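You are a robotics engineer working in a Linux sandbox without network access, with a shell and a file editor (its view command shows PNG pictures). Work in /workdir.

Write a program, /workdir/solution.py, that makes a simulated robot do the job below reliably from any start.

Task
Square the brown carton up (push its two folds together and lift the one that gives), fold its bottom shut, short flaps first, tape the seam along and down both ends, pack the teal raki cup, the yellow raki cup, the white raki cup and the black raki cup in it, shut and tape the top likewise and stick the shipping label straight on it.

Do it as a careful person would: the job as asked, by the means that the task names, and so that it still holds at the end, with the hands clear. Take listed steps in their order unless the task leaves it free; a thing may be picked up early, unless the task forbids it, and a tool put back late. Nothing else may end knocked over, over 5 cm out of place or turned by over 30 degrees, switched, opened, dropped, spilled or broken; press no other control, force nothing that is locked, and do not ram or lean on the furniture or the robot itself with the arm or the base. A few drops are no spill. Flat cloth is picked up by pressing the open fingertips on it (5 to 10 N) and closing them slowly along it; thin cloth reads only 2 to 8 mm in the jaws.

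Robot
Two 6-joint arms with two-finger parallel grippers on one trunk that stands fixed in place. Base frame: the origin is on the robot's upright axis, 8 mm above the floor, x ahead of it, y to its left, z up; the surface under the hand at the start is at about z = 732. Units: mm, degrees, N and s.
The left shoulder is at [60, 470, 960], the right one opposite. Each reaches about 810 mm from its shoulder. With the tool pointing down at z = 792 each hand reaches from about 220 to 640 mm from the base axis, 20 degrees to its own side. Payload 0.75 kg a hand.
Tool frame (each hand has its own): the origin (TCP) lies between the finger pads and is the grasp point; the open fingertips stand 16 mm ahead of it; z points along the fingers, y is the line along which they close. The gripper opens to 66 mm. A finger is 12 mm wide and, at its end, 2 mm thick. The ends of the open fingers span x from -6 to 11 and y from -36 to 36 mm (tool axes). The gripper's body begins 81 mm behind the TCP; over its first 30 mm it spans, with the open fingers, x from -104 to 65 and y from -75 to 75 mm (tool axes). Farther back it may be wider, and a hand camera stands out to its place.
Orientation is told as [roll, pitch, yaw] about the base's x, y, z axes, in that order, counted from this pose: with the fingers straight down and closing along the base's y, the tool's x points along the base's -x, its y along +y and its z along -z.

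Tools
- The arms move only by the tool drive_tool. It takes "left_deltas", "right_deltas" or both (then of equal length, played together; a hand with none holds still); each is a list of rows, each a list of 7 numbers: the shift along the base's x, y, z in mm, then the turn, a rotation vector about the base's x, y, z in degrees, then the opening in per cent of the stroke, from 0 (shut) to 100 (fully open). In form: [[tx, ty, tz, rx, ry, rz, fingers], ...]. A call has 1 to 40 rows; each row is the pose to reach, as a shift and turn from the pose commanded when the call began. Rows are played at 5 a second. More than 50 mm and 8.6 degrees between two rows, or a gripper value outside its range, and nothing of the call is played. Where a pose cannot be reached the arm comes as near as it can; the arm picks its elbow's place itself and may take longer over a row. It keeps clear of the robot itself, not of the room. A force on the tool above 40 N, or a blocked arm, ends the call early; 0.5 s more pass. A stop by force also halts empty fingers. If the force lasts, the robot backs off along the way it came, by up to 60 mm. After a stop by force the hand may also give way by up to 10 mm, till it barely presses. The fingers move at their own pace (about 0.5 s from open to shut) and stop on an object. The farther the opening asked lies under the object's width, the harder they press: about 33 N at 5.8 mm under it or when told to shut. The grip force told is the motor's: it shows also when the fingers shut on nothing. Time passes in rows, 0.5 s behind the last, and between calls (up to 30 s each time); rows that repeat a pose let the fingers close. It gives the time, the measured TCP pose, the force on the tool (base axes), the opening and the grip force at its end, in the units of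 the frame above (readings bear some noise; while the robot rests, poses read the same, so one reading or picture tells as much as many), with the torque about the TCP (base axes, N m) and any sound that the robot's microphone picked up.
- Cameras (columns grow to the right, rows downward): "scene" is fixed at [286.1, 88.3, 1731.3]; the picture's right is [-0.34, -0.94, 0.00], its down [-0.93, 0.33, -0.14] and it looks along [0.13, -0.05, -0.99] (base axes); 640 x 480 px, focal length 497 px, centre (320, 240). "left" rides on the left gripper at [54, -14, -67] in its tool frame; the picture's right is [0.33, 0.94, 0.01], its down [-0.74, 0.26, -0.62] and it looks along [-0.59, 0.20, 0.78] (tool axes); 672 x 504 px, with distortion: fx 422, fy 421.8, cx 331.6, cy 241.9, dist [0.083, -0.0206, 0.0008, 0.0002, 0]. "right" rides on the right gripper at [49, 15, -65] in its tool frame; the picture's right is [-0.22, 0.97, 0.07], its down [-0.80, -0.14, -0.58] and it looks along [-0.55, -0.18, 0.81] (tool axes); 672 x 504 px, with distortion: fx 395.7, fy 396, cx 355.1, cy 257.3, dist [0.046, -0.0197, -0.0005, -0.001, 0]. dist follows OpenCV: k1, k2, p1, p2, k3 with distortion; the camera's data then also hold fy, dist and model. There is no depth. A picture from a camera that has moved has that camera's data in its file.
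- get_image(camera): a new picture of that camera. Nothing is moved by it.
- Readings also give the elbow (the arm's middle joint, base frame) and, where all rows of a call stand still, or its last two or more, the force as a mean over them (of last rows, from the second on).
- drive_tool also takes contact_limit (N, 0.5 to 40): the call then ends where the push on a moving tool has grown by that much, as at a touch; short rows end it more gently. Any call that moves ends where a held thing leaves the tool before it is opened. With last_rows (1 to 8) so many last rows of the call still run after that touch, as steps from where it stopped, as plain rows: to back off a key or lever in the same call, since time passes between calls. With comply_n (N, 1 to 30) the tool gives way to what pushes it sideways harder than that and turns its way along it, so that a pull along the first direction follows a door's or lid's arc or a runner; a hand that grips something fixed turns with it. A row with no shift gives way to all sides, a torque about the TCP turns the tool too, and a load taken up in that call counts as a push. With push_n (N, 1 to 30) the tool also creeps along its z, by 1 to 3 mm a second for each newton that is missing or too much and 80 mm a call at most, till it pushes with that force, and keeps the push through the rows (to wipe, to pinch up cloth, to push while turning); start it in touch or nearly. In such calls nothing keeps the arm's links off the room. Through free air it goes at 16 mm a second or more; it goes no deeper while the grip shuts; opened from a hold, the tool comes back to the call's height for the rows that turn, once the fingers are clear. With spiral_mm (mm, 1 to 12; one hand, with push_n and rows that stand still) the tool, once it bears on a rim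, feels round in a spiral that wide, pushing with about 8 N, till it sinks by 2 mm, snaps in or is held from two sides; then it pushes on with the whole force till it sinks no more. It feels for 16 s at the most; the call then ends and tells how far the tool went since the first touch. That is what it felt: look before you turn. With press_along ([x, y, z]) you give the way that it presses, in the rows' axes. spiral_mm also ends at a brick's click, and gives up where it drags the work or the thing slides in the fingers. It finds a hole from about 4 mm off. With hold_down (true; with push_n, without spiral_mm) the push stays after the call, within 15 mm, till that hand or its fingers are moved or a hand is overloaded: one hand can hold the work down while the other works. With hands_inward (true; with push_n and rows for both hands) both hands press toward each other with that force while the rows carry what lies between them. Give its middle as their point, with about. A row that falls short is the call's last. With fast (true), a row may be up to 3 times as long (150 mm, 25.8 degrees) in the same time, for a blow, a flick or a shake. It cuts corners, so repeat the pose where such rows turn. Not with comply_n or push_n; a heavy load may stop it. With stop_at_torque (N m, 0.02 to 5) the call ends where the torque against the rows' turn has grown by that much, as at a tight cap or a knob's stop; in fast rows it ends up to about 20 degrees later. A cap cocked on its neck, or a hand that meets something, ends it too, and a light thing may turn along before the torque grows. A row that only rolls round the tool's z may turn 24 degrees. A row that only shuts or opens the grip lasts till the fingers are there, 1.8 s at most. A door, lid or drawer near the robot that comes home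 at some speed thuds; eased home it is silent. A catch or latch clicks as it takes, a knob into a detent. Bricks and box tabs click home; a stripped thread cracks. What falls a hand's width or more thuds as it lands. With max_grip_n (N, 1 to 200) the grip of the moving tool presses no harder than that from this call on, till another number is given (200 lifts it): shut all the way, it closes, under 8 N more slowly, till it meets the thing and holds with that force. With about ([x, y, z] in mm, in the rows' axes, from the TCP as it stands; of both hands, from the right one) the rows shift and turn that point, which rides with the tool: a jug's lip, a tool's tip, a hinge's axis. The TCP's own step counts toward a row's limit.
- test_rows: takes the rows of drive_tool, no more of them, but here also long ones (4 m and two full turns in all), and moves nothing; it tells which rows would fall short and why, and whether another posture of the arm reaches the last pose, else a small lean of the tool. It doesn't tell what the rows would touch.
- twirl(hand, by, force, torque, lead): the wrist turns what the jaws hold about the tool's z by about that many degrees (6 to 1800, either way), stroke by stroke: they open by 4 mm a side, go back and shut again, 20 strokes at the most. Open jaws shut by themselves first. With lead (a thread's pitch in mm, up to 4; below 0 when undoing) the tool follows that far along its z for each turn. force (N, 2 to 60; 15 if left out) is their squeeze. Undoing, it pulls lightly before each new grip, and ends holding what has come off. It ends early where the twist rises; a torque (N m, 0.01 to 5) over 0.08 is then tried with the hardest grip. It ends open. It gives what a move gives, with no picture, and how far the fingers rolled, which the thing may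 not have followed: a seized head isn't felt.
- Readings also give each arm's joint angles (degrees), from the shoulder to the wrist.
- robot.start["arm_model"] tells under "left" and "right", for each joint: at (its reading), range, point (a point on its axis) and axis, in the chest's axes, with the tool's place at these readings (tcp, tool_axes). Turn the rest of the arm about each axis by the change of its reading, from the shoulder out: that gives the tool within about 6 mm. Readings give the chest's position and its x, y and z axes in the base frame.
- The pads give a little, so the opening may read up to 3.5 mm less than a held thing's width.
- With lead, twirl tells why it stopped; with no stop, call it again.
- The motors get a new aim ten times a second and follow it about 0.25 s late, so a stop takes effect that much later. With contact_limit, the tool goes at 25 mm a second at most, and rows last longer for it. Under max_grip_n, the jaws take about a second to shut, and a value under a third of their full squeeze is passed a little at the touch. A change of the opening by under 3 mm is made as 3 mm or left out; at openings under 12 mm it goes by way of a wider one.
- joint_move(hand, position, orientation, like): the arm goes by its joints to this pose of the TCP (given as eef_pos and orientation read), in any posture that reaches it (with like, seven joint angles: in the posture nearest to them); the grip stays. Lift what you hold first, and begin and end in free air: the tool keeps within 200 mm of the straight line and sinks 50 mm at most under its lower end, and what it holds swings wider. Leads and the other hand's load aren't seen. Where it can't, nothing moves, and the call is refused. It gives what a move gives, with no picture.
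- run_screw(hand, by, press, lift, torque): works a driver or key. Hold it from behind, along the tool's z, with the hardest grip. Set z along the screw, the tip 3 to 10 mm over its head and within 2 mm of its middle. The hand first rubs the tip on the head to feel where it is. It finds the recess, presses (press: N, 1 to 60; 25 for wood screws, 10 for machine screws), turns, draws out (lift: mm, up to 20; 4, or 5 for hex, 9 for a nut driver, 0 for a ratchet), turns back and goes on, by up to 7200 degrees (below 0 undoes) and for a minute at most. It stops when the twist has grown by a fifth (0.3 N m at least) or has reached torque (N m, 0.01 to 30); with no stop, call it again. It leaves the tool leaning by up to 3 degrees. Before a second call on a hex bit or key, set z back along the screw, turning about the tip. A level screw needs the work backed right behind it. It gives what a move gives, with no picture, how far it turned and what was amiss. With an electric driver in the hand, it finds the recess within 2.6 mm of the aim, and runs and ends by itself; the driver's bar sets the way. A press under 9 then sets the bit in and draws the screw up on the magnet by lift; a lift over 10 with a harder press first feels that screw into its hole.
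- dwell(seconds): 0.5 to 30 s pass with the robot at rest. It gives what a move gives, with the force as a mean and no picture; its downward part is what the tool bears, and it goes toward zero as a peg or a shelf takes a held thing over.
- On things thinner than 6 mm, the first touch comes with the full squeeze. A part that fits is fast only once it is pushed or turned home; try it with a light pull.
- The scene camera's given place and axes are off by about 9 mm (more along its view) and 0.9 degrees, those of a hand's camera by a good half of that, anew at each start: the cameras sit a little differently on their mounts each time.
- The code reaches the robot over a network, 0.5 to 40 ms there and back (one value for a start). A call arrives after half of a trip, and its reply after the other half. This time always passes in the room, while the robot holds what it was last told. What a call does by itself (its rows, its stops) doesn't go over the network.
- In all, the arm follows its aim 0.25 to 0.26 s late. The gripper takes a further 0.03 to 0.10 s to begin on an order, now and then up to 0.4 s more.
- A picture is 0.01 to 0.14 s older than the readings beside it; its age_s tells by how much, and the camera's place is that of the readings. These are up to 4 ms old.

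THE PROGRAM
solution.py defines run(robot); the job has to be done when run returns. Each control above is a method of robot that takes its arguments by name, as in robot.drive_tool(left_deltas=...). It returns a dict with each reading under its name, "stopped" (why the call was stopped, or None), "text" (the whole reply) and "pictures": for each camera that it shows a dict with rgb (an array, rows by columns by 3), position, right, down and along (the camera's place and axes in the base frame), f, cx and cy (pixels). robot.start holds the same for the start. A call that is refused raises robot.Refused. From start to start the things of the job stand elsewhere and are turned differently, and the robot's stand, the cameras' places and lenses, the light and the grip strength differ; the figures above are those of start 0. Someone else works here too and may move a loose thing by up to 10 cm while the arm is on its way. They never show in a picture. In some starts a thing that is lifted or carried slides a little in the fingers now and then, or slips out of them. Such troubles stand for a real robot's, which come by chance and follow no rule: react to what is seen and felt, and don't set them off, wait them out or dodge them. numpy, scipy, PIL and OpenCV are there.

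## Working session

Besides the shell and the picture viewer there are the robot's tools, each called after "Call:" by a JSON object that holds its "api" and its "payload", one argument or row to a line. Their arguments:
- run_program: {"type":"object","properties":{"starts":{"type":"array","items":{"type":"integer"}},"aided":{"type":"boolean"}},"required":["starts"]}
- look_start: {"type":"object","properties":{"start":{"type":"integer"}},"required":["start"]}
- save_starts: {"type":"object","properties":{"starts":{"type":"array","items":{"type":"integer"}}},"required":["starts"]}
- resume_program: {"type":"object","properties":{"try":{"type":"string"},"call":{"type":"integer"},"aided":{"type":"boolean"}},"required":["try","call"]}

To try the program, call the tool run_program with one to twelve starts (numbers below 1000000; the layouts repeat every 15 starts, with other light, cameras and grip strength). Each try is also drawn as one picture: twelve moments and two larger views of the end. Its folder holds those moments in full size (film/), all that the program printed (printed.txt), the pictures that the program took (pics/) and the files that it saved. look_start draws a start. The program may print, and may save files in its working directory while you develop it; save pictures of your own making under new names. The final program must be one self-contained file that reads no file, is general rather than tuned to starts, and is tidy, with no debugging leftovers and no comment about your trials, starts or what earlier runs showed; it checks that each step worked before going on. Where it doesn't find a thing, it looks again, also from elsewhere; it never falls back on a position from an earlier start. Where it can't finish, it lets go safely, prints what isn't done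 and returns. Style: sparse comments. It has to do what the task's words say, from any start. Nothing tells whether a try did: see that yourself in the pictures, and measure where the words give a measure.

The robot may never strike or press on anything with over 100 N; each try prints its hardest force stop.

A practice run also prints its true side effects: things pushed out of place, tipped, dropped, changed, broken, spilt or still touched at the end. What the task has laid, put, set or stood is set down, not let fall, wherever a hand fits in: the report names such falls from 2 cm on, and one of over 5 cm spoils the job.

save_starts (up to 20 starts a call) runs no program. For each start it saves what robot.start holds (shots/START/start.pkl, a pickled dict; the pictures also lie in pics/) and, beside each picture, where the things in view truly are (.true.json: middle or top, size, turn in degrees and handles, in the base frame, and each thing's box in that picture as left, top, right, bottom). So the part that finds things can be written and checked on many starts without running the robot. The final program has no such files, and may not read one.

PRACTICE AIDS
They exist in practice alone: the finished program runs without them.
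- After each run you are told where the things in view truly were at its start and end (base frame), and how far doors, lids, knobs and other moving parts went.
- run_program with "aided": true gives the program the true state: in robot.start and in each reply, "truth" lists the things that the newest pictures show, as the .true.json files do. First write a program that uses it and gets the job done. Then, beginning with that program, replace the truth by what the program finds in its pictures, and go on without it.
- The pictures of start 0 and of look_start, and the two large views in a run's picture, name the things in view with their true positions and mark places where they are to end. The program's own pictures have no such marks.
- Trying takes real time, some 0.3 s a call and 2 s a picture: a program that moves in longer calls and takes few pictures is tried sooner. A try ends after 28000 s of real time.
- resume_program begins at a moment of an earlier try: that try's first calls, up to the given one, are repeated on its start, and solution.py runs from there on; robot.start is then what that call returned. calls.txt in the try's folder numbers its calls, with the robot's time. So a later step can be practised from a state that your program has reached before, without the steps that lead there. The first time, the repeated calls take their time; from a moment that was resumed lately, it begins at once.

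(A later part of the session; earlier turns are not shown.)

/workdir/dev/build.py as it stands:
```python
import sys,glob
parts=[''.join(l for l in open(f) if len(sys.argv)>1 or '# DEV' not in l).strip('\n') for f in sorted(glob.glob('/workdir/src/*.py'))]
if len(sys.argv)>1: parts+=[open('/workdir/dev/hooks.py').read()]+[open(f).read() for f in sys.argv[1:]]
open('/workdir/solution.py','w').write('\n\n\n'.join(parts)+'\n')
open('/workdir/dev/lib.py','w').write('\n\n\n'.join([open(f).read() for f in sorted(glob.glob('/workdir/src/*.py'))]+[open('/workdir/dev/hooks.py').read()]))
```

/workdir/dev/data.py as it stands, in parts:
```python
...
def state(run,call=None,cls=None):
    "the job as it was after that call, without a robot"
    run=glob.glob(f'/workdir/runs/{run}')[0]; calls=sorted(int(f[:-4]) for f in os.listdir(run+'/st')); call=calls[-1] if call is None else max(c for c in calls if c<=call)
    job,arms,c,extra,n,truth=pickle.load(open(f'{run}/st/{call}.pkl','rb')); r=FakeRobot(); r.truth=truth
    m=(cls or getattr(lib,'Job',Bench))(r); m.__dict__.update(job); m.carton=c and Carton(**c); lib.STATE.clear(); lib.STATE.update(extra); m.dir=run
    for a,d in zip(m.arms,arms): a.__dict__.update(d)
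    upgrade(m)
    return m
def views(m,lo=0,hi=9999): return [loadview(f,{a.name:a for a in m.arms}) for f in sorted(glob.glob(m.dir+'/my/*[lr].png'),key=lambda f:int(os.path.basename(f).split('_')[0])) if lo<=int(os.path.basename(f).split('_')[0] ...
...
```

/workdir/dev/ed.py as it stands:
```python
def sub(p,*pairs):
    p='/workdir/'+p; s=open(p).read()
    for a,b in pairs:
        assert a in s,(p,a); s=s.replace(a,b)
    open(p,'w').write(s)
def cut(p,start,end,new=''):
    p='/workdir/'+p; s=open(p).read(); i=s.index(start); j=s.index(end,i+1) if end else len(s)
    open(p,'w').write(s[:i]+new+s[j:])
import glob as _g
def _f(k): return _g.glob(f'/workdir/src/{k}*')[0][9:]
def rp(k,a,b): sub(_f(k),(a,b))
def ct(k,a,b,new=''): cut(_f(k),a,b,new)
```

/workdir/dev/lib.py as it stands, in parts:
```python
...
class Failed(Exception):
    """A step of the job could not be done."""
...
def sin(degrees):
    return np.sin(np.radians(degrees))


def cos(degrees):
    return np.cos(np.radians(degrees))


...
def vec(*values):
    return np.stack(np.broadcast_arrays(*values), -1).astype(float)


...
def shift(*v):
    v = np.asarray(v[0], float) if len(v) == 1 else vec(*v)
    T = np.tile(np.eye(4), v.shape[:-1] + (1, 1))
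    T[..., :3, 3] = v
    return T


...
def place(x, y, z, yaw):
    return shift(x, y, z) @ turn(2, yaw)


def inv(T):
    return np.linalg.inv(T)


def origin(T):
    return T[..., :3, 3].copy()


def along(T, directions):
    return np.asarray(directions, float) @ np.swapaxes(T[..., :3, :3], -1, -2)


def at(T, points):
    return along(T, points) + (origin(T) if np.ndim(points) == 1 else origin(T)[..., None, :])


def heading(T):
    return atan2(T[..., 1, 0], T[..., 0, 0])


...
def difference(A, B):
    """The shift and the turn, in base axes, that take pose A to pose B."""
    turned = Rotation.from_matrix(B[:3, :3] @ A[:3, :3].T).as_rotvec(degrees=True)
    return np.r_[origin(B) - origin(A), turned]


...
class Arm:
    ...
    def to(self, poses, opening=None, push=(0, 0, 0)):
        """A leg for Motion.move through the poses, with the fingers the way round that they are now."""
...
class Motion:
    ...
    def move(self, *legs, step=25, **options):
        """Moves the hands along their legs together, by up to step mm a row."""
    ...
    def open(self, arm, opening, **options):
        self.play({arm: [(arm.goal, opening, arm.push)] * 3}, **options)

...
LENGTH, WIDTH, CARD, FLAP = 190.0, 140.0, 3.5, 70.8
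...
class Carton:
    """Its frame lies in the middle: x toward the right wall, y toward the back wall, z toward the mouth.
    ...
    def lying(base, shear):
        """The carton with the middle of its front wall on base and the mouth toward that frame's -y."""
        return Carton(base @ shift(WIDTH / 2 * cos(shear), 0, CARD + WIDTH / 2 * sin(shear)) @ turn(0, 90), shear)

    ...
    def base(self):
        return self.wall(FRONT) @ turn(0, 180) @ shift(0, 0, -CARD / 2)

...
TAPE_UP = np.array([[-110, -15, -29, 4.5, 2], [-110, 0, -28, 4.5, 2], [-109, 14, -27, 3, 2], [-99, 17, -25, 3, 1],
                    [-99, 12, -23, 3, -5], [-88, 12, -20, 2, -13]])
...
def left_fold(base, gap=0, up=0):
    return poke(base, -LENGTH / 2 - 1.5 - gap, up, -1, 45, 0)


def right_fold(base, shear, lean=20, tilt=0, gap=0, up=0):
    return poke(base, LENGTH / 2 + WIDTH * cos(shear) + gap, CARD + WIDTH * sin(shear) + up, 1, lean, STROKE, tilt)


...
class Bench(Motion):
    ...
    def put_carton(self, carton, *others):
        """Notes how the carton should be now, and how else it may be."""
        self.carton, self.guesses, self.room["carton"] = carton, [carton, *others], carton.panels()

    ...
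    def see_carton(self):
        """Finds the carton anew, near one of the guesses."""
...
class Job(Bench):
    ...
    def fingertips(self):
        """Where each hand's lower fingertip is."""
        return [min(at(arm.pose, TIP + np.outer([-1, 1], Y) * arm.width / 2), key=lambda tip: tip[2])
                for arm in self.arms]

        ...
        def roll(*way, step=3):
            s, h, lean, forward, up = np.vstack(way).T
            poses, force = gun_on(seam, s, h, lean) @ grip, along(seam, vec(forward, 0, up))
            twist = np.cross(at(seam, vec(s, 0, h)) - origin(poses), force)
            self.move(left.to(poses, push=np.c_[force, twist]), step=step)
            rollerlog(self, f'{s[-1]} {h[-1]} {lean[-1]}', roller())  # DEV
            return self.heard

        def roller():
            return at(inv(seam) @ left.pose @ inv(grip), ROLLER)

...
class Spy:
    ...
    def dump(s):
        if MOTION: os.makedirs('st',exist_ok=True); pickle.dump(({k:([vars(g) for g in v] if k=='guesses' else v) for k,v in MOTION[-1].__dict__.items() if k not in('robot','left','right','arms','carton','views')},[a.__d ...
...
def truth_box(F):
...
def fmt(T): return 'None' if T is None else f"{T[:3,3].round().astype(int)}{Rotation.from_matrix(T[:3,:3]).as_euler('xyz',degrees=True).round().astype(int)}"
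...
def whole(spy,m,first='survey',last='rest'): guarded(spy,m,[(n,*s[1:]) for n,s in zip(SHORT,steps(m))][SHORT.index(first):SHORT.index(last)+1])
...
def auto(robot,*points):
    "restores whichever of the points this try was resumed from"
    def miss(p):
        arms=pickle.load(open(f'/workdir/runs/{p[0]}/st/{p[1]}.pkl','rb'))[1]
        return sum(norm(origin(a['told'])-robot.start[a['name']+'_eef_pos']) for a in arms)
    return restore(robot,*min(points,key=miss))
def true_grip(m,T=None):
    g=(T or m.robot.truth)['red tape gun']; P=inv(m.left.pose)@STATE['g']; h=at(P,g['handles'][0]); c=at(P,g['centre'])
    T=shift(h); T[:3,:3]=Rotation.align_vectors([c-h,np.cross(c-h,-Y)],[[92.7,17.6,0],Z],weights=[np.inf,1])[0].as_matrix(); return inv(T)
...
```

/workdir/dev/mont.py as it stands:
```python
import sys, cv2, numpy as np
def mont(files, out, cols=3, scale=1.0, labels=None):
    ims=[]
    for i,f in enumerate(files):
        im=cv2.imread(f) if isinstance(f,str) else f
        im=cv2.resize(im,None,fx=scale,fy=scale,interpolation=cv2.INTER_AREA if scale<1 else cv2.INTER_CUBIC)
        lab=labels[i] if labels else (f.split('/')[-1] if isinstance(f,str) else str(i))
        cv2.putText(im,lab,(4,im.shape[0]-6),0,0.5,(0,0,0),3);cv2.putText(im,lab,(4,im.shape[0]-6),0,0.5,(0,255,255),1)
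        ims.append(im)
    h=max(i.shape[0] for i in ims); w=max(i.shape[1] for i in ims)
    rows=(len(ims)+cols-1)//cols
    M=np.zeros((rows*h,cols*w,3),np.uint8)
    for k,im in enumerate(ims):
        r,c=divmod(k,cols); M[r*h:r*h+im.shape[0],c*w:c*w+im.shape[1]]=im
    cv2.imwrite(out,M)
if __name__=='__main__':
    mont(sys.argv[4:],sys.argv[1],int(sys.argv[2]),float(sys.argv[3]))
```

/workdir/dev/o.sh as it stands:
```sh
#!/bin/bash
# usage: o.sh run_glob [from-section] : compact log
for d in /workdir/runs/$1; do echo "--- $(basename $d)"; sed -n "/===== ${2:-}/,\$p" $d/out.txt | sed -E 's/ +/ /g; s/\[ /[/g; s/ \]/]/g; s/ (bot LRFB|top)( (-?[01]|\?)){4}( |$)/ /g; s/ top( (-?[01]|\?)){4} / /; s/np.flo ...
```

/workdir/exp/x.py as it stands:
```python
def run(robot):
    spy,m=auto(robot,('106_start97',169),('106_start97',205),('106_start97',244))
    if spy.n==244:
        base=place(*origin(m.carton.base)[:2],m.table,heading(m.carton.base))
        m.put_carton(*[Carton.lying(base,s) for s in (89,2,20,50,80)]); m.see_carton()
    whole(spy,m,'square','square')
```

```bash
cd /workdir && for r in 107 108 109; do head -3 runs/${r}_*/out.txt | grep carton | cut -c1-200; dev/o.sh "${r}_*" square | head -40 | cut -c1-200; done
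```

```text
--- 107_start97
#169 ===== square t 374.5
#169 squaring [464.5 77.7 -118.6] 7.773959403270247 ((7.773959403270247), array([464.5, 77.7, -118.6]))
#173 spot white 1 [393 -216 751][0 0 0] 0.4 [1.6 -2.9 -0.2 0]
#175 grasp white cup right 4.7
#187 close in 0.99
#199 crack [8.4 0.3 8.4 329.8 8] 25.2
#200 squeezed 32 wall ? 33 147 [460 63 750][0 0 -119] L e[-4 -5 3] F[6 9 -1] w0 R e[-3 -3 0] F[-5 -7 4] w66
#201 squeezed 42 wall ? 42 138 [460 63 750][0 0 -119] L e[-3 -5 3] F[6 7 -1] w0 R e[-2 -3 0] F[-4 -6 4] w66
#202 squeezed 56 wall ? 59 121 [460 63 750][0 0 -118] L e[-3 -5 2] F[6 3 -2] w0 R e[0 0 4] F[-3 -4 2] w66
#203 squeezed 72 wall ? 76 104 [459 62 750][0 1 -118] L e[-4 -5 3] F[0 4 -1] w0 R e[0 0 2] F[-3 -4 4] w66
#233 carton [458 63 824][90 0 -116] 92 [0 0 0 0] 0.97 off[-0.6 0 0.1 0.1 0.2 0.4] true 92 [0 0 0 0.4]
#239 close in 0.98
#241 grasp carton's flap left 10.0
#244 down wall 89 89 91 [320 84 866][-89 0 -101] L e[1 0 1] F[2 0 3] w2
#262 carton [391 75 867][0 0 -98] 89 [0 0 0 0] 0.91 off[0.1 -0.2 0.1 -0 -0 0.9] true 89 [0.3 0 -6.7 0.4]
#262 END t 599.8 cpu 18
--- 108_start97
#205 ===== square t 446.7
#211 close in 0.99
#214 squeezed 56 wall 55 55 125 [477 70 750][0 0 -110] L e[0 3 0] F[-3 6 8] w0 R e[-1 1 0] F[0 -1 -1] w66
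#215 squeezed 72 wall 71 71 109 [476 70 750][0 0 -110] L e[0 3 0] F[0 7 7] w0 R e[-2 1 1] F[-2 -4 2] w66
#247 carton [477 58 826][90 0 -106] 91 [0 0 0 0] 0.97 off[-0.6 1 2 0 -0 0.4] true 90 [0 0 0.1 0.4]
#253 close in 0.98
#255 grasp carton's flap left 8.1
#258 down wall 88 88 92 [319 84 866][-89 0 -101] L e[1 0 2] F[1 0 2] w2
#274 carton [388 72 867][0 0 -99] 87 [0 0 0 0] 0.91 off[-0.1 -0.3 0.1 -0 -0 0.9] true 88 [0.2 0 -6.9 0.4]
#274 END t 630.9 cpu 8
#260 carton [452  13 767][  90    0 -110] 11 [0. 0. 0. 0.] 0.99 off[-0.5 -0.7 -0.4  0.2 -0.   0.4] true 11 [ 0. -0.  0.  0.]
--- 109_start97
#260 ===== square t 573.8
#266 close in 0.99
#269 squeezed 32 wall 32 32 148 [476 67 750][0 0 -110] L e[1 -1 2] F[2 7 5] w0 R e[-4 1 1] F[-2 -4 2] w66
#270 squeezed 42 wall 44 44 136 [476 67 750][0 0 -109] L e[1 -1 2] F[1 6 5] w0 R e[-2 3 5] F[-2 -4 4] w66
#271 squeezed 56 wall 59 59 121 [477 65 750][0 0 -109] L e[2 -1 2] F[3 4 6] w0 R e[-1 2 5] F[-2 -3 2] w66
#272 squeezed 72 wall 75 75 105 [477 65 750][0 0 -109] L e[1 -2 2] F[2 4 6] w0 R e[-2 2 4] F[-3 -4 5] w66
(thud) #303 carton [489 156 787][90 0 -102] 28 [0 0 0 0] 0.98 off[-1.6 0.2 -1.2 0.2 0.2 0.3] true 29 [0.8 0 0.1 0.3]
#303 RETRY the left hand has no room to work ['set_up1920', 'square1862', 'close_in1440', 'plan1856', 'reach500', 'choose394']
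#320 carton [489 157 788][90 0 -102] 29 [0 0 0 0] 0.99 off[-1.5 0.4 -0.6 0 -0.2 0.3] true 29 [0 0 0 0.3]
#320 RETRY the left hand has no room to work ['set_up1920', 'square1862', 'close_in1440', 'plan1856', 'reach500', 'choose394']
#337 carton [489 157 788][90 0 -103] 29 [0 0 0 0] 0.99 off[-1.5 0.4 -0.5 0 -0.2 0.3] true 29 [0 0 0 0.3]
#337 RETRY the left hand has no room to work ['set_up1920', 'square1862', 'close_in1440', 'plan1856', 'reach500', 'choose394']
#354 carton [489 157 788][90 0 -102] 29 [0 0 0 0] 0.99 off[-1.4 0.4 -0.5 0 -0.2 0.4] true 29 [0 0 0 0.3]
#354 RETRY the left hand has no room to work ['set_up1920', 'square1862', 'close_in1440', 'plan1856', 'reach500', 'choose394']
#370 carton [489 157 788][90 0 -102] 29 [0 0 0 0] 0.99 off[-1.6 0.5 -0.6 0 -0.2 0.4] true 29 [0 0 0 0.3]
#370 RETRY the left hand has no room to work ['set_up1920', 'square1862', 'close_in1440', 'plan1856', 'reach500', 'choose394']
#386 carton [489 157 788][90 0 -102] 29 [0 0 0 0] 0.99 off[-1.4 0.5 -0.6 0 -0.2 0.3] true 29 [0 0 0 0.3]
#386 RETRY the left hand has no room to work ['set_up1920', 'square1862', 'close_in1440', 'plan1856', 'reach500', 'choose394']
#389 FAILED the left hand has no room to work
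#389 END t 902.4 cpu 19
```

```bash
cd /workdir && cat > dev/sq.py <<'E'
from data import *
def sq(run,calls):
  for c in calls:
    m=state(run,c); F=m.robot.truth; T,th=truth_box(F); B=lib.STATE['g']@T
    tips=[at(inv(B),t) for t in m.fingertips()]
    fold=vec(95+140*cos(th),0,3.5+140*sin(th))
    print(c,[round(F[k+' wall']['now']) for k in('right','left','back')],fmt(B),'L',tips[0].round(),'R-fold',(tips[1]-fold).round(1),'eR',difference(m.right.target,m.right.pose)[:3].round(),m.right.force.round())
E
./p <<'E'
from sq import sq
sq('109_start97',range(271,283)); print()
sq('108_start97',range(215,228)); print()
sq('107_start97',range(203,215))
E
```

```text
271 [59, 59, 121] [475  70 751][   0    1 -109] L [-94.   2.   0.] R-fold [ 3.6 -7.7 -0.1] eR [-1.  2.  5.] [-2. -3.  2.]
272 [75, 75, 105] [475  70 751][   0    1 -109] L [-94.   2.  -0.] R-fold [ 4.2 -8.   0.9] eR [-2.  2.  4.] [-3. -4.  5.]
273 [84, 84, 96] [473  69 752][   0    1 -108] L [-96.  -0.   0.] R-fold [ 3.4 -6.9  2.4] eR [-1.  3.  5.] [-2. -4.  9.]
274 [95, 95, 85] [473  68 756][   0    4 -108] L [-97.  -1.   1.] R-fold [ 2.9 -6.6  3.3] eR [-3.  4.  5.] [-2. -3.  8.]
275 [104, 104, 76] [474  69 761][   0    7 -109] L [-102.    0.   -1.] R-fold [ 4.  -7.4  4.1] eR [-3.  2.  4.] [-6. -7.  9.]
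276 [92, 92, 88] [481  89 759][   1    4 -109] L [-103.   -1.    9.] R-fold [ 2.7 -5.8 -9.8] eR [-5.  4. -5.] [-1. -2.  1.]
277 [48, 48, 132] [492 151 753][   2   -1 -107] L [-261. -271.  292.] R-fold [-23.4  -2.5  23.2] eR [-7.  5. -6.] [ 1. -1.  0.]
278 [28, 28, 152] [505 206 761][   3    4 -103] L [-245. -249.  267.] R-fold [-91.6   2.4   6.4] eR [ -3.  -4. -12.] [-3. -4.  1.]
279 [29, 29, 151] [505 206 761][   3    4 -103] L [-245. -249.  268.] R-fold [-2.6 -4.4 66.1] eR [-2. -0. -8.] [ 3.  3. -1.]
280 [28, 28, 152] [505 207 761][   3    4 -103] L [-244. -249.  267.] R-fold [-91.    1.7   6.6] eR [ -4.  -3. -12.] [-3. -4.  1.]
281 [29, 29, 151] [505 207 761][   3    4 -103] L [-244. -250.  267.] R-fold [-0.8 -3.9 66. ] eR [-1. -1. -9.] [ 3.  3. -1.]
282 [28, 28, 152] [506 208 761][   3    4 -103] L [-243. -250.  267.] R-fold [-90.5   1.    6.4] eR [ -4.  -2. -12.] [-2. -5.  1.]

215 [71, 71, 109] [475  74 751][   0    1 -110] L [-95.  -2.   0.] R-fold [ 0.8 -2.9  1.6] eR [-2.  1.  1.] [-2. -4.  2.]
216 [82, 82, 98] [474  74 753][   0    2 -110] L [-95.  -3.   1.] R-fold [ 0.8 -4.2  3.6] eR [-2.  4.  4.] [-2. -4.  7.]
217 [92, 92, 88] [474  72 756][   0    4 -110] L [-96.  -4.   1.] R-fold [-0.  -3.5  3.6] eR [-3.  4.  4.] [-2. -4.  8.]
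218 [102, 102, 78] [475  70 761][   1    7 -111] L [-98.  -5.   0.] R-fold [-0.4 -2.5  3.8] eR [-3.  1.  4.] [-4. -7.  8.]
219 [96, 96, 84] [474  71 751][   1    0 -111] L [-119.   -2.   30.] R-fold [ 0.8 -5.1  2.8] eR [-5.  4.  4.] [-1. -2.  6.]
220 [96, 96, 84] [473  70 751][   0    0 -111] L [-331. -306.  281.] R-fold [ 0.4 -6.6  3. ] eR [-5.  4.  4.] [-1. -2.  7.]
221 [135, 135, 45] [482  75 752][   0    2 -109] L [-338. -308.  267.] R-fold [-8.6 -6.9  2.3] eR [ 1.  2. 16.] [-5. -8. 12.]
222 [100, 100, 80] [474  60 751][   0    0 -109] L [-352. -298.  281.] R-fold [ 1.4 -6.   3.6] eR [0. 1. 3.] [2. 3. 4.]
223 [135, 135, 45] [484  75 752][  -1    2 -108] L [-345. -302.  267.] R-fold [-8.6 -8.3  2.4] eR [ 2.  2. 16.] [-4. -8. 14.]
224 [101, 101, 79] [474  59 751][   0    0 -108] L [-356. -295.  280.] R-fold [ 1.5 -7.3  3.4] eR [1. 1. 2.] [3. 2. 3.]
225 [135, 135, 45] [485  74 752][  -1    2 -107] L [-348. -301.  267.] R-fold [-8.7 -9.4  2.2] eR [ 2.  2. 16.] [-4. -8. 12.]
226 [100, 100, 80] [476  59 751][   0    0 -108] L [-357. -294.  281.] R-fold [ 1.6 -8.2  3.2] eR [ 2. -0.  2.] [3. 2. 4.]
227 [135, 135, 45] [486  74 752][  -1    2 -107] L [-349. -300.  266.] R-fold [-8.8 -9.5  2.1] eR [ 3.  2. 16.] [-4. -8. 13.]

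203 [2, 76, 104] [480 106 791][  10  -15 -118] L [-57.  -5. -23.] R-fold [-35.9   6.3  40.3] eR [0. 0. 2.] [-3. -4.  4.]
204 [2, 84, 96] [484 114 793][  10  -16 -118] L [-49.  -5. -25.] R-fold [-44.3   6.5  43.7] eR [-1.  1.  3.] [-2. -4.  6.]
205 [2, 94, 86] [487 122 798][  10  -15 -117] L [-39.  -5. -26.] R-fold [-55.7   6.5  45.3] eR [-1.  0.  2.] [-2. -4.  5.]
206 [2, 103, 77] [492 129 804][  10  -13 -118] L [-36.  -4. -26.] R-fold [-66.6   7.9  45.3] eR [-1. -2.  1.] [-3. -6.  7.]
207 [2, 98, 82] [491 128 787][  11  -19 -117] L [-57.   3.   6.] R-fold [-60.3   6.8  46.5] eR [-1.  2.  1.] [-1. -3.  5.]
208 [2, 98, 82] [491 128 787][  11  -19 -118] L [-141. -269.  363.] R-fold [-60.4   6.9  46.6] eR [-1.  2.  1.] [ 0. -2.  5.]
209 [2, 135, 45] [516 175 769][  10  -18 -116] L [ -96. -269.  361.] R-fold [-111.3    5.7   43.6] eR [ 1.  3. 14.] [-1. -3. 11.]
210 [2, 99, 81] [490 127 787][  11  -19 -117] L [-145. -267.  364.] R-fold [-60.6   8.2  46.7] eR [1. 0. 1.] [3. 4. 4.]
211 [2, 135, 45] [515 175 769][  10  -18 -116] L [ -98. -267.  362.] R-fold [-111.1    6.2   43.4] eR [ 1.  2. 14.] [-3. -4. 12.]
212 [2, 100, 80] [490 128 787][  11  -19 -117] L [-146. -266.  364.] R-fold [-60.9   8.8  46.4] eR [ 2. -0.  1.] [2. 3. 3.]
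213 [2, 135, 45] [515 175 769][  10  -18 -115] L [-100. -266.  362.] R-fold [-110.7    6.7   43. ] eR [ 2.  1. 14.] [-3. -4. 12.]
214 [2, 100, 80] [490 127 787][  11  -19 -116] L [-147. -265.  365.] R-fold [-60.8   8.2  46.5] eR [ 2. -1.  1.] [1. 2. 3.]
```

```bash
cd /workdir && python - <<'E'
import sys; sys.path.insert(0,'dev')
from ed import *
rp('80','''        for shear in (80, 88, 95):
            self.move(left.to(left_fold(base, up=shear - 73), push=2 * base[:3, 0]),
                      right.to(right_fold(base, shear, 35, 10, up=high), push=along(base, [-3, 0, -6])), step=5)
        self.move(left.to(left_fold(base, 25, 25)), step=12)
''','''        for shear, down in ((80, 4), (88, 7), (95, 11)):
            self.move(left.to(left_fold(base, up=2), push=2 * base[:3, 0]),
                      right.to(right_fold(base, shear, 35, 10, up=high), push=along(base, [-3, 0, -down])), step=5)
        self.move(left.to([left_fold(base, 20, 4), left_fold(base, 40, 20)]),
                  right.to([right_fold(base, shear, 38, 10, up=high) for shear in (100, 105)], push=along(base, [-2, 0, -10])), step=6)
''')
rp('80','''left_fold(end), left_fold(end, 20, 25)]''','''left_fold(end), left_fold(end, 40, 20)]''')
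E
python dev/build.py exp/x.py
```

```text
(no output)
```

Call:
{"api": "resume_program", "payload": {
  "try": "106_start97",
  "call": 244,
  "aided": true
}}

```text
start 97: the program ran to its end; ended at 756 s after 84 calls; force stops 0; side effects: none; picture: runs/110_start97/film.png
truly, at the start (base frame, mm): brown carton middle [472.0, 71.0, 751.0], turned -90.0 degrees; teal raki cup middle [374.0, -305.0, 774.0], turned -58.0 degrees; brown carton inside top [432.0, 71.0, 823.0], turned -90.0 degrees; yellow raki cup middle [446.0, -394.0, 774.0], turned 70.0 degrees; white raki cup middle [393.0, -216.0, 774.0], turned 126.0 degrees; black raki cup middle [278.0, -176.0, 774.0], turned 14.0 degrees; shipping label middle [570.0, -307.0, 825.0], turned -116.0 degrees; brown carton left bottom flap middle [394.0, 96.0, 758.0], turned to 0.0 degrees (shut 90.0, open 0.0); brown carton front bottom flap middle [390.0, 70.0, 751.0], turned to 0.0 degrees (shut 90.0, open 0.0); brown carton left wall middle [472.0, 96.0, 758.0], turned to 2.0 degrees (shut 90.0, open 0.0); brown carton back bottom flap middle [391.0, -69.0, 760.0], turned to 0.0 degrees (shut 90.0, open 0.0); brown carton back wall middle [473.0, -69.0, 760.0], turned to 178.0 degrees (shut 90.0, open 0.0); label feeder middle [594.0, -319.0, 787.0], turned -116.0 degrees; brown carton right wall middle [473.0, -94.0, 754.0], turned to 2.0 degrees (shut 90.0, open 0.0); brown carton left top flap middle [549.0, 97.0, 758.0], turned to 0.0 degrees (shut 90.0, open 0.0); brown carton front top flap middle [553.0, 71.0, 751.0], turned to 0.0 degrees (shut 90.0, open 0.0)
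truly, at the end (base frame, mm): brown carton middle [334.0, 114.0, 866.0], turned -101.0 degrees; teal raki cup middle [374.0, -305.0, 774.0], turned -58.0 degrees; brown carton inside top [405.0, 101.0, 906.0], turned -101.0 degrees; yellow raki cup middle [446.0, -394.0, 774.0], turned 70.0 degrees; white raki cup middle [393.0, -216.0, 774.0], turned 126.0 degrees; black raki cup middle [278.0, -280.0, 774.0], turned 25.0 degrees; shipping label middle [570.0, -307.0, 825.0], turned -116.0 degrees; brown carton left bottom flap middle [416.0, 176.0, 944.0], turned to 0.2 degrees (shut 90.0, open 0.0); brown carton right bottom flap middle [379.0, -14.0, 944.0], turned to -0.0 degrees (shut 90.0, open 0.0); brown carton front bottom flap middle [334.0, 114.0, 948.0], turned to 0.3 degrees (shut 90.0, open 0.0); brown carton left wall middle [416.0, 176.0, 866.0], turned to 72.8 degrees (shut 90.0, open 0.0); brown carton right wall middle [379.0, -14.0, 866.0], turned to 72.8 degrees (shut 90.0, open 0.0); brown carton back bottom flap middle [466.0, 47.0, 947.0], turned to -6.9 degrees (shut 90.0, open 0.0); brown carton back wall middle [462.0, 48.0, 866.0], turned to 107.2 degrees (shut 90.0, open 0.0); brown carton left top flap middle [416.0, 176.0, 789.0], turned to -0.0 degrees (shut 90.0, open 0.0); red tape gun middle [455.0, 391.0, 779.0], turned 10.0 degrees
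truly, parts that move: brown carton left bottom flap turns from 90 (shut) to 0 (open) degrees: 0 at the start, 0 to 0.2 on the way, 0.2 at the end; brown carton front bottom flap turns from 90 (shut) to 0 (open) degrees: 0 at the start, 0 to 0.4 on the way, 0.3 at the end; brown carton left wall turns from 90 (shut) to 0 (open) degrees: 2 at the start, 2 to 135 on the way, 72.8 at the end; brown carton back bottom flap turns from 90 (shut) to 0 (open) degrees: 0 at the start, -14.4 to 0 on the way, -6.9 at the end; brown carton back wall turns from 90 (shut) to 0 (open) degrees: 178 at the start, 45 to 178 on the way, 107.2 at the end; brown carton right wall turns from 90 (shut) to 0 (open) degrees: 2 at the start, 2 to 135 on the way, 72.8 at the end; brown carton left top flap turns from 90 (shut) to 0 (open) degrees: 0 at the start, 0 to 0 on the way, -0 at the end; brown carton front top flap turns from 90 (shut) to 0 (open) degrees: 0 at the start, 0 to 1.5 on the way, 1.5 at the end
```

```bash
cd /workdir && dev/o.sh "110_*" square | head -14 | cut -c1-200; ./p <<'E'
from sq import sq
sq('110_start97',range(271,283)); print()
E
```

```text
--- 110_start97
#258 ===== square t 571.8
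#264 close in 0.99
#267 squeezed 32 wall 32 32 148 [476 68 750][0 0 -109] L e[2 0 2] F[3 8 5] w0 R e[-4 2 1] F[-3 -6 2] w66
#268 squeezed 42 wall 43 43 137 [477 67 750][0 0 -109] L e[2 0 2] F[3 6 3] w0 R e[-2 3 4] F[-2 -4 4] w66
#269 squeezed 56 wall 58 58 122 [477 66 750][0 0 -109] L e[1 -1 2] F[3 5 3] w0 R e[-1 2 5] F[-2 -2 1] w66
#270 squeezed 72 wall 75 75 105 [477 65 750][0 0 -109] L e[1 -1 2] F[2 5 4] w0 R e[-1 4 5] F[-3 -4 4] w66
#300 carton [508 145 824][90 0 -111] 86 [0 0 0 0] 0.97 off[-1.3 0.9 -0.1 0.1 -0 0.3] true 85 [0 0 0 0.2]
#306 close in 0.98
#308 grasp carton's flap left 9.5
#311 down wall 71 71 109 [332 115 867][-90 -1 -101] L e[1 -1 1] F[0 0 3] w2
#328 carton [396 84 867][0 0 -99] 73 [0 0 0 0] 0.91 off[0.4 -0.1 0.1 0 -0 1.2] true 73 [0.3 -0 -6.9 0.2]
#328 END t 755.8 cpu 10
271 [84, 84, 96] [475  69 751][   0    1 -109] L [-96.  -1.   1.] R-fold [ 2.  -8.   2.9] eR [-2.  5.  6.] [-2. -4.  8.]
272 [91, 91, 89] [475  68 751][   0    1 -109] L [-97.  -1.   0.] R-fold [ 1.7 -7.8  3.6] eR [-3.  3.  6.] [-2. -3.  9.]
273 [97, 97, 83] [475  67 752][   0    1 -110] L [-102.   -1.   -1.] R-fold [ 1.3 -7.5  3.6] eR [-4.  1.  5.] [-4. -7. 15.]
274 [108, 108, 72] [475  69 750][   0    0 -109] L [-135.   -0.   20.] R-fold [ 3.5 -8.3  3.7] eR [-4.  4.  4.] [-1. -0.  9.]
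275 [108, 108, 72] [474  68 751][   0    0 -109] L [-342. -295.  280.] R-fold [ 3.1 -9.   3.5] eR [-4.  5.  4.] [-1. -0.  9.]
276 [135, 135, 45] [486  78 752][  -1    1 -108] L [-338. -306.  266.] R-fold [ -5.2 -10.1   3.6] eR [ 3.  3. 19.] [-6. -8. 14.]
277 [95, 95, 85] [480  72 750][   0    0 -108] L [-337. -301.  282.] R-fold [  7.1 -10.7 -11.3] eR [-1. -1. -9.] [ 1.  2. -0.]
278 [119, 119, 61] [498 121 751][  -1    0 -110] L [-278. -313.  274.] R-fold [ 15.6  -9.4 -38.3] eR [-2.  1. -0.] [-2. -2.  5.]
279 [85, 85, 95] [499 125 750][   0   -1 -110] L [-268. -310.  284.] R-fold [ 41.4  -6.6 -12. ] eR [-1. -1. -8.] [ 2.  3. -1.]
280 [111, 111, 69] [503 133 751][  -1    0 -110] L [-262. -312.  278.] R-fold [  7.9  -9.5 -38.9] eR [-0.  4.  8.] [-2. -2.  6.]
281 [85, 85, 95] [504 137 750][   0   -1 -110] L [-256. -309.  284.] R-fold [ 54.3  -7.7 -12.9] eR [-1. -1. -9.] [ 2.  3. -0.]
282 [106, 106, 74] [505 139 751][  -1   -1 -110] L [-257. -310.  280.] R-fold [  4.5  -9.9 -39.7] eR [-0.  3. 10.] [-1. -2.  8.]
```

```bash
cd /workdir && python - <<'E'
import sys; sys.path.insert(0,'dev')
from ed import *
rp('80','''        base, slack, high = self.carton.base @ shift(9, 0, 0), self.carton.shear, -3
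''','''        base, slack = self.carton.base @ shift(9, 0, 0), self.carton.shear
''')
rp('80','''        else:
            self.move(left.to(left_fold(base, 18, 2)), right.to(right_fold(base, slack, up=high)), step=6)
''','''        else:
            high = CARD / 2 * (1 - cos(slack))
            self.move(left.to(left_fold(base, 18, 2)), right.to(right_fold(base, slack, up=high)), step=6)
''')
E
grep -h -E "carton \[.*\]\[ *90 " runs/10[3-6]_*/out.txt | grep -v "] 2 \[" | sed -E 's/.*\] ([0-9]+) \[.*true ([0-9]+).*/\1\/\2/' | tr '\n' ' '; echo; grep -h " down wall" runs/10[3-6]_*/out.txt | awk '{print $4"/"$5}' | tr '\n' ' '
cat > exp/x.py <<'E'
def run(robot):
    spy,m=auto(robot,('110_start97',328),('106_start97',205),('106_start97',244))
    if spy.n==328: return whole(spy,m,'shut','shut')
    if spy.n==244:
        base=place(*origin(m.carton.base)[:2],m.table,heading(m.carton.base))
        m.put_carton(*[Carton.lying(base,s) for s in (89,2,20,50,80)]); m.see_carton()
    whole(spy,m,'square','square')
E
python dev/build.py exp/x.py
```

```text
91/91 90/91 91/91 90/90 91/91 90/90 94/90 90/90 90/90 90/90 91/91 90/90 91/91 90/90 90/90 90/91 91/91 90/90 90/90 90/90 92/91 90/90 91/91 90/90 92/92 90/90 90/90 90/90 90/90 90/90 94/92 90/90 90/91 90/90 90/90 48/48 
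88/88 89/89 89/89 85/85 90/90 90/90 90/90 90/90 90/90 86/86 90/90 90/90 88/88 90/90 90/90 88/88 90/90 90/90 88/88 90/90 90/90 87/87 89/89 89/89 89/89 90/90 90/90 88/88 90/90 90/90 87/87 90/90 90/90 87/87 90/90 90/90 88/88 90/90 90/90 84/84 90/90 90/90 87/87 90/90 90/90 88/88 88/88 89/89 89/89 86/86 90/90 90/90 
```

Call:
{"api": "resume_program", "payload": {
  "try": "106_start97",
  "call": 244,
  "aided": true
}}

```text
start 97: the program ran to its end; ended at 759 s after 84 calls; force stops 0; side effects: none; picture: runs/111_start97/film.png
truly, at the start (base frame, mm): brown carton middle [472.0, 71.0, 751.0], turned -90.0 degrees; teal raki cup middle [374.0, -305.0, 774.0], turned -58.0 degrees; brown carton inside top [432.0, 71.0, 823.0], turned -90.0 degrees; yellow raki cup middle [446.0, -394.0, 774.0], turned 70.0 degrees; white raki cup middle [393.0, -216.0, 774.0], turned 126.0 degrees; black raki cup middle [278.0, -176.0, 774.0], turned 14.0 degrees; shipping label middle [570.0, -307.0, 825.0], turned -116.0 degrees; brown carton left bottom flap middle [394.0, 96.0, 758.0], turned to 0.0 degrees (shut 90.0, open 0.0); brown carton front bottom flap middle [390.0, 70.0, 751.0], turned to 0.0 degrees (shut 90.0, open 0.0); brown carton left wall middle [472.0, 96.0, 758.0], turned to 2.0 degrees (shut 90.0, open 0.0); brown carton back bottom flap middle [391.0, -69.0, 760.0], turned to 0.0 degrees (shut 90.0, open 0.0); brown carton back wall middle [473.0, -69.0, 760.0], turned to 178.0 degrees (shut 90.0, open 0.0); label feeder middle [594.0, -319.0, 787.0], turned -116.0 degrees; brown carton right wall middle [473.0, -94.0, 754.0], turned to 2.0 degrees (shut 90.0, open 0.0); brown carton left top flap middle [549.0, 97.0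, 758.0], turned to 0.0 degrees (shut 90.0, open 0.0); brown carton front top flap middle [553.0, 71.0, 751.0], turned to 0.0 degrees (shut 90.0, open 0.0)
truly, at the end (base frame, mm): brown carton middle [322.0, 83.0, 866.0], turned -98.0 degrees; teal raki cup middle [374.0, -305.0, 774.0], turned -58.0 degrees; brown carton inside top [392.0, 73.0, 906.0], turned -98.0 degrees; yellow raki cup middle [446.0, -394.0, 774.0], turned 70.0 degrees; white raki cup middle [393.0, -216.0, 774.0], turned 126.0 degrees; black raki cup middle [278.0, -280.0, 774.0], turned 25.0 degrees; shipping label middle [570.0, -307.0, 825.0], turned -116.0 degrees; brown carton left bottom flap middle [407.0, 167.0, 944.0], turned to 0.2 degrees (shut 90.0, open 0.0); brown carton right bottom flap middle [378.0, -24.0, 944.0], turned to -0.0 degrees (shut 90.0, open 0.0); brown carton right wall middle [378.0, -24.0, 866.0], turned to 89.0 degrees (shut 90.0, open 0.0); brown carton left wall middle [407.0, 167.0, 866.0], turned to 89.0 degrees (shut 90.0, open 0.0); brown carton front bottom flap middle [322.0, 83.0, 948.0], turned to 0.4 degrees (shut 90.0, open 0.0); brown carton back bottom flap middle [467.0, 59.0, 947.0], turned to -6.7 degrees (shut 90.0, open 0.0); brown carton right top flap middle [378.0, -24.0, 789.0], turned to -0.1 degrees (shut 90.0, open 0.0); red tape gun middle [455.0, 391.0, 779.0], turned 10.0 degrees; brown carton left top flap middle [407.0, 167.0, 789.0], turned to -0.0 degrees (shut 90.0, open 0.0)
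truly, parts that move: brown carton left bottom flap turns from 90 (shut) to 0 (open) degrees: 0 at the start, 0 to 0.2 on the way, 0.2 at the end; brown carton front bottom flap turns from 90 (shut) to 0 (open) degrees: 0 at the start, 0 to 0.4 on the way, 0.4 at the end; brown carton left wall turns from 90 (shut) to 0 (open) degrees: 2 at the start, 2 to 135 on the way, 89 at the end; brown carton back bottom flap turns from 90 (shut) to 0 (open) degrees: 0 at the start, -14.1 to 0 on the way, -6.7 at the end; brown carton back wall turns from 90 (shut) to 0 (open) degrees: 178 at the start, 45 to 178 on the way, 91 at the end; brown carton right wall turns from 90 (shut) to 0 (open) degrees: 2 at the start, 2 to 135 on the way, 89 at the end; brown carton left top flap turns from 90 (shut) to 0 (open) degrees: 0 at the start, 0 to 0 on the way, -0 at the end; brown carton front top flap turns from 90 (shut) to 0 (open) degrees: 0 at the start, 0 to 0 on the way, 0 at the end
```

Call:
{"api": "resume_program", "payload": {
  "try": "110_start97",
  "call": 328,
  "aided": true
}}

```text
start 97: the program ran to its end; ended at 1211 s after 182 calls; force stops 1, the hardest at 40 N; side effects: none; picture: runs/112_start97/film.png
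truly, at the start (base frame, mm): brown carton middle [472.0, 71.0, 751.0], turned -90.0 degrees; teal raki cup middle [374.0, -305.0, 774.0], turned -58.0 degrees; brown carton inside top [432.0, 71.0, 823.0], turned -90.0 degrees; yellow raki cup middle [446.0, -394.0, 774.0], turned 70.0 degrees; white raki cup middle [393.0, -216.0, 774.0], turned 126.0 degrees; black raki cup middle [278.0, -176.0, 774.0], turned 14.0 degrees; shipping label middle [570.0, -307.0, 825.0], turned -116.0 degrees; brown carton left bottom flap middle [394.0, 96.0, 758.0], turned to 0.0 degrees (shut 90.0, open 0.0); brown carton front bottom flap middle [390.0, 70.0, 751.0], turned to 0.0 degrees (shut 90.0, open 0.0); brown carton left wall middle [472.0, 96.0, 758.0], turned to 2.0 degrees (shut 90.0, open 0.0); brown carton back bottom flap middle [391.0, -69.0, 760.0], turned to 0.0 degrees (shut 90.0, open 0.0); brown carton back wall middle [473.0, -69.0, 760.0], turned to 178.0 degrees (shut 90.0, open 0.0); label feeder middle [594.0, -319.0, 787.0], turned -116.0 degrees; brown carton right wall middle [473.0, -94.0, 754.0], turned to 2.0 degrees (shut 90.0, open 0.0); brown carton left top flap middle [549.0, 97.0, 758.0], turned to 0.0 degrees (shut 90.0, open 0.0); brown carton front top flap middle [553.0, 71.0, 751.0], turned to 0.0 degrees (shut 90.0, open 0.0)
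truly, at the end (base frame, mm): brown carton middle [326.0, 192.0, 866.0], turned -138.0 degrees; teal raki cup middle [374.0, -305.0, 774.0], turned -58.0 degrees; brown carton inside top [375.0, 138.0, 904.0], turned -138.0 degrees; yellow raki cup middle [446.0, -394.0, 774.0], turned 70.0 degrees; white raki cup middle [393.0, -216.0, 774.0], turned 126.0 degrees; black raki cup middle [278.0, -280.0, 774.0], turned 25.0 degrees; shipping label middle [570.0, -307.0, 825.0], turned -116.0 degrees; slate slab middle [434.0, 576.0, 762.0], turned -92.0 degrees; red tape gun middle [455.0, 391.0, 779.0], turned 10.0 degrees; brown carton front bottom flap middle [337.0, 180.0, 944.0], turned to 22.4 degrees (shut 90.0, open 0.0); blue t-shirt middle [442.0, -719.0, 776.0], its own corners (two of the hem, then the upper outer ends) [[386.0, -739.0, 755.0], [414.0, -694.0, 751.0], [450.0, -753.0, 751.0], [447.0, -573.0, 757.0]], the middle of its top edge [483.0, -683.0, 751.0], 20% lying open; brown carton left bottom flap middle [421.0, 179.0, 911.0], turned to 82.2 degrees (shut 90.0, open 0.0); brown carton left wall middle [446.0, 204.0, 864.0], turned to 89.9 degrees (shut 90.0, open 0.0); brown carton front top flap middle [325.0, 194.0, 785.0], turned to 0.2 degrees (shut 90.0, open 0.0); brown carton left top flap middle [444.0, 206.0, 787.0], turned to 0.9 degrees (shut 90.0, open 0.0); brown carton right bottom flap middle [330.0, 97.0, 911.0], turned to 82.2 degrees (shut 90.0, open 0.0)
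truly, parts that move: brown carton left bottom flap turns from 90 (shut) to 0 (open) degrees: 0 at the start, 0 to 110.6 on the way, 82.2 at the end; brown carton front bottom flap turns from 90 (shut) to 0 (open) degrees: 0 at the start, -32.8 to 48.6 on the way, 22.4 at the end; brown carton left wall turns from 90 (shut) to 0 (open) degrees: 2 at the start, 2 to 135 on the way, 89.9 at the end; brown carton back bottom flap turns from 90 (shut) to 0 (open) degrees: 0 at the start, -32.5 to 49.8 on the way, 22.6 at the end; brown carton back wall turns from 90 (shut) to 0 (open) degrees: 178 at the start, 45 to 178 on the way, 90.1 at the end; brown carton right wall turns from 90 (shut) to 0 (open) degrees: 2 at the start, 2 to 135 on the way, 89.9 at the end; brown carton left top flap turns from 90 (shut) to 0 (open) degrees: 0 at the start, 0 to 1.5 on the way, 0.9 at the end; brown carton front top flap turns from 90 (shut) to 0 (open) degrees: 0 at the start, -1.8 to 4.1 on the way, 0.2 at the end
```

```bash
cd /workdir && dev/o.sh "111_*" square | head -14 | cut -c1-200; ./p <<'E'
from sq import sq
sq('111_start97',range(269,283,2)); print()
E
dev/o.sh "112_*" shut | head -24 | cut -c1-200
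```

```text
--- 111_start97
#260 ===== square t 573.9
#266 close in 0.98
#269 squeezed 32 wall 33 33 147 [476 66 750][0 0 -110] L e[1 -2 2] F[3 6 5] w0 R e[-4 3 2] F[-3 -6 1] w66
#270 squeezed 42 wall 44 44 136 [477 65 750][0 0 -110] L e[1 -2 2] F[2 6 4] w0 R e[-3 4 4] F[-1 -3 2] w66
#271 squeezed 56 wall 58 58 122 [478 63 750][0 0 -109] L e[0 -3 2] F[3 5 4] w0 R e[-1 3 3] F[-1 -3 2] w66
#272 squeezed 72 wall 74 74 106 [477 63 750][0 0 -109] L e[0 -3 2] F[1 6 7] w0 R e[-2 1 2] F[-3 -4 3] w66
#303 carton [481 60 824][90 0 -107] 93 [0 0 0 0] 0.97 off[-0.6 0.5 0.1 0 0.1 0.4] true 92 [0 -0 0 0.2]
#308 close in 0.98
#310 grasp carton's flap left 9.8
#313 down wall 89 89 91 bot LRFB 0 -0 0 -2 [319 82 866][-89 0 -100] L e[1 -1 2] F[0 0 3] w2
#328 carton [391 74 867][0 0 -97] 89 [0 0 0 0] 0.91 off[0.1 -0.3 0.1 0 -0 1] true 89 [0.4 -0 -6.7 0.2]
#328 END t 758.8 cpu 11
269 [33, 33, 147] [475  70 751][   0    0 -110] L [-93.   0.   1.] R-fold [ 0.9 -7.8  1.1] eR [-4.  3.  2.] [-3. -6.  1.]
271 [58, 58, 122] [475  69 751][   0    1 -109] L [-93.  -1.   0.] R-fold [ 1.  -8.3  2. ] eR [-1.  3.  3.] [-1. -3.  2.]
273 [83, 83, 97] [475  67 751][   0    1 -110] L [-96.  -3.   0.] R-fold [ 0.2 -8.   3.5] eR [-2.  4.  3.] [-2. -4.  5.]
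275 [97, 97, 83] [475  65 752][   0    1 -110] L [-101.   -4.   -1.] R-fold [-0.7 -7.7  3.5] eR [-4.  1.  2.] [-3. -6. 12.]
277 [107, 107, 73] [475  65 751][   0    0 -109] L [-342. -300.  281.] R-fold [ 0.8 -9.5  3. ] eR [-4.  3.  1.] [-0. -1.  8.]
279 [99, 99, 81] [478  62 750][   0    1 -107] L [-359. -291.  278.] R-fold [  2.1 -10.9   4.3] eR [1. 1. 2.] [2. 3. 3.]
281 [99, 99, 81] [479  61 750][   0    1 -106] L [-363. -289.  277.] R-fold [  2.3 -12.2   4.5] eR [ 2. -0.  2.] [2. 3. 3.]

--- 112_start97
#328 ===== shut t 755.8
#335 close in 0.91
#356 carton [408 77 867][0 0 -86] 78 [0 56 0 56] 0.87 off[-1.5 -1.2 0.1 -0 -0 0.1] true 76 [-15 38 -15.4 37.8]
#363 close in 0.9
#368 span wall 87 87 93 bot LRFB 103 106 -14 -15 top ? ? 4 6 [346 85 866][-90 0 -88] L e[4 5 -4] F[2 1 4] w66 R e[1 0 2] F[2 2 0] w60
#371 grasp long flap right 2.5
#378 grasp long flap left 2.4
#380 turned wall 90 90 90 bot LRFB 86 86 42 43 top ? -1 ? 7 [353 139 866][-90 0 -134] L e[-3 -3 0] F[-4 -1 2] w2 R e[-1 1 1] F[3 4 1] w2
#381 >> stopped in row 26 (right hand): the force on the tool passed its limit at 40 N (the readings are from after the stop); the commanded pose is now the measured one
#381 RETRY stopped in row 26 (right hand): the force on the tool passed its limit at 40 N (the readings are from after the stop); the commanded pose is now the measured one ['shut1964', 'fold_long_fla
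#391 >> left hand out of reach, approached as far as the arm can: row 28 (row 28: the arm can't take that pose from this posture; short by 19 mm and 4 degrees)
#409 carton [396 119 867][0 0 -115] 87 [41 87 5 87] 0.85 off[-5.7 2.4 2.1 -0.7 -1.4 3.2] true 90 [22.9 82.3 23 82.3]
#412 grasp long flap right 0.0
#412 RETRY the right hand missed the long flap ['shut1964', 'fold_long_flaps2043', 'take2022', 'grasp448']
#431 carton [389 124 867][0 0 -119] 87 [41 87 5 87] 0.86 off[-6.1 2.9 2 -0.8 -1.4 3.1] true 90 [22.7 82.3 22.8 82.3]
#434 grasp long flap right 0.0
#434 RETRY the right hand missed the long flap ['shut1964', 'fold_long_flaps2043', 'take2022', 'grasp448']
#453 carton [383 130 867][0 0 -123] 88 [41 87 5 87] 0.86 off[-5.3 2.7 2 -1 -1.4 2.8] true 90 [22.6 82.2 22.7 82.2]
#457 grasp long flap right 0.0
#457 RETRY the right hand missed the long flap ['shut1964', 'fold_long_flaps2043', 'take2022', 'grasp448']
#478 carton [378 134 867][0 0 -127] 88 [41 87 5 87] 0.86 off[-4.3 2.1 2 -1.1 -1.3 3.5] true 90 [22.5 82.2 22.6 82.2]
#481 grasp long flap right 0.0
#481 RETRY the right hand missed the long flap ['shut1964', 'fold_long_flaps2043', 'take2022', 'grasp448']
```

```bash
cd /workdir && python - <<'E'
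import sys; sys.path.insert(0,'dev')
from ed import *
rp('80','self.carton.shear < 75:','self.carton.shear < 87:')
rp('80','''        roll(TAPE_UP[:2] + [give, 0, 0, 0, 0], TAPE_UP[2:])
''','''        for lift in give + vec(0, 10, 20):
            roll(TAPE_UP[:2] + [give, 0, 0, 0, 0], TAPE_UP[2:-1] + [0, lift, 0, 0, 0], TAPE_UP[-1])
            if roller()[0] > -90:
                break
        else:
            raise Failed("the roller does not get over the carton's edge")
''')
E
./p <<'E'
D=[]
for run in sorted(glob.glob('/workdir/runs/10[3-6]_*')+glob.glob('/workdir/runs/09[89]_*')):
    for c in [int(l.split()[0][1:]) for l in open(run+'/out.txt') if ' grip x' in l]:
        try:
            m=state(os.path.basename(run),c); V=views(m,c-12,c)[-3:]
            assert [v.name[-1] for v in V]==list('rrl')
            D.append((os.path.basename(run),c,V,m.left.pose,true_grip(m)))
        except Exception as e: print(run,c,e)
for d in D:
    for v in d[2]: v.truth=None; v.state=None
pickle.dump(D,open('/tmp/grips.pkl','wb')); print(len(D))
E
ls -la /tmp/grips.pkl
```

```text
66
-rw-r--r-- 1 agent agent 1074052824 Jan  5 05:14 /tmp/grips.pkl
```

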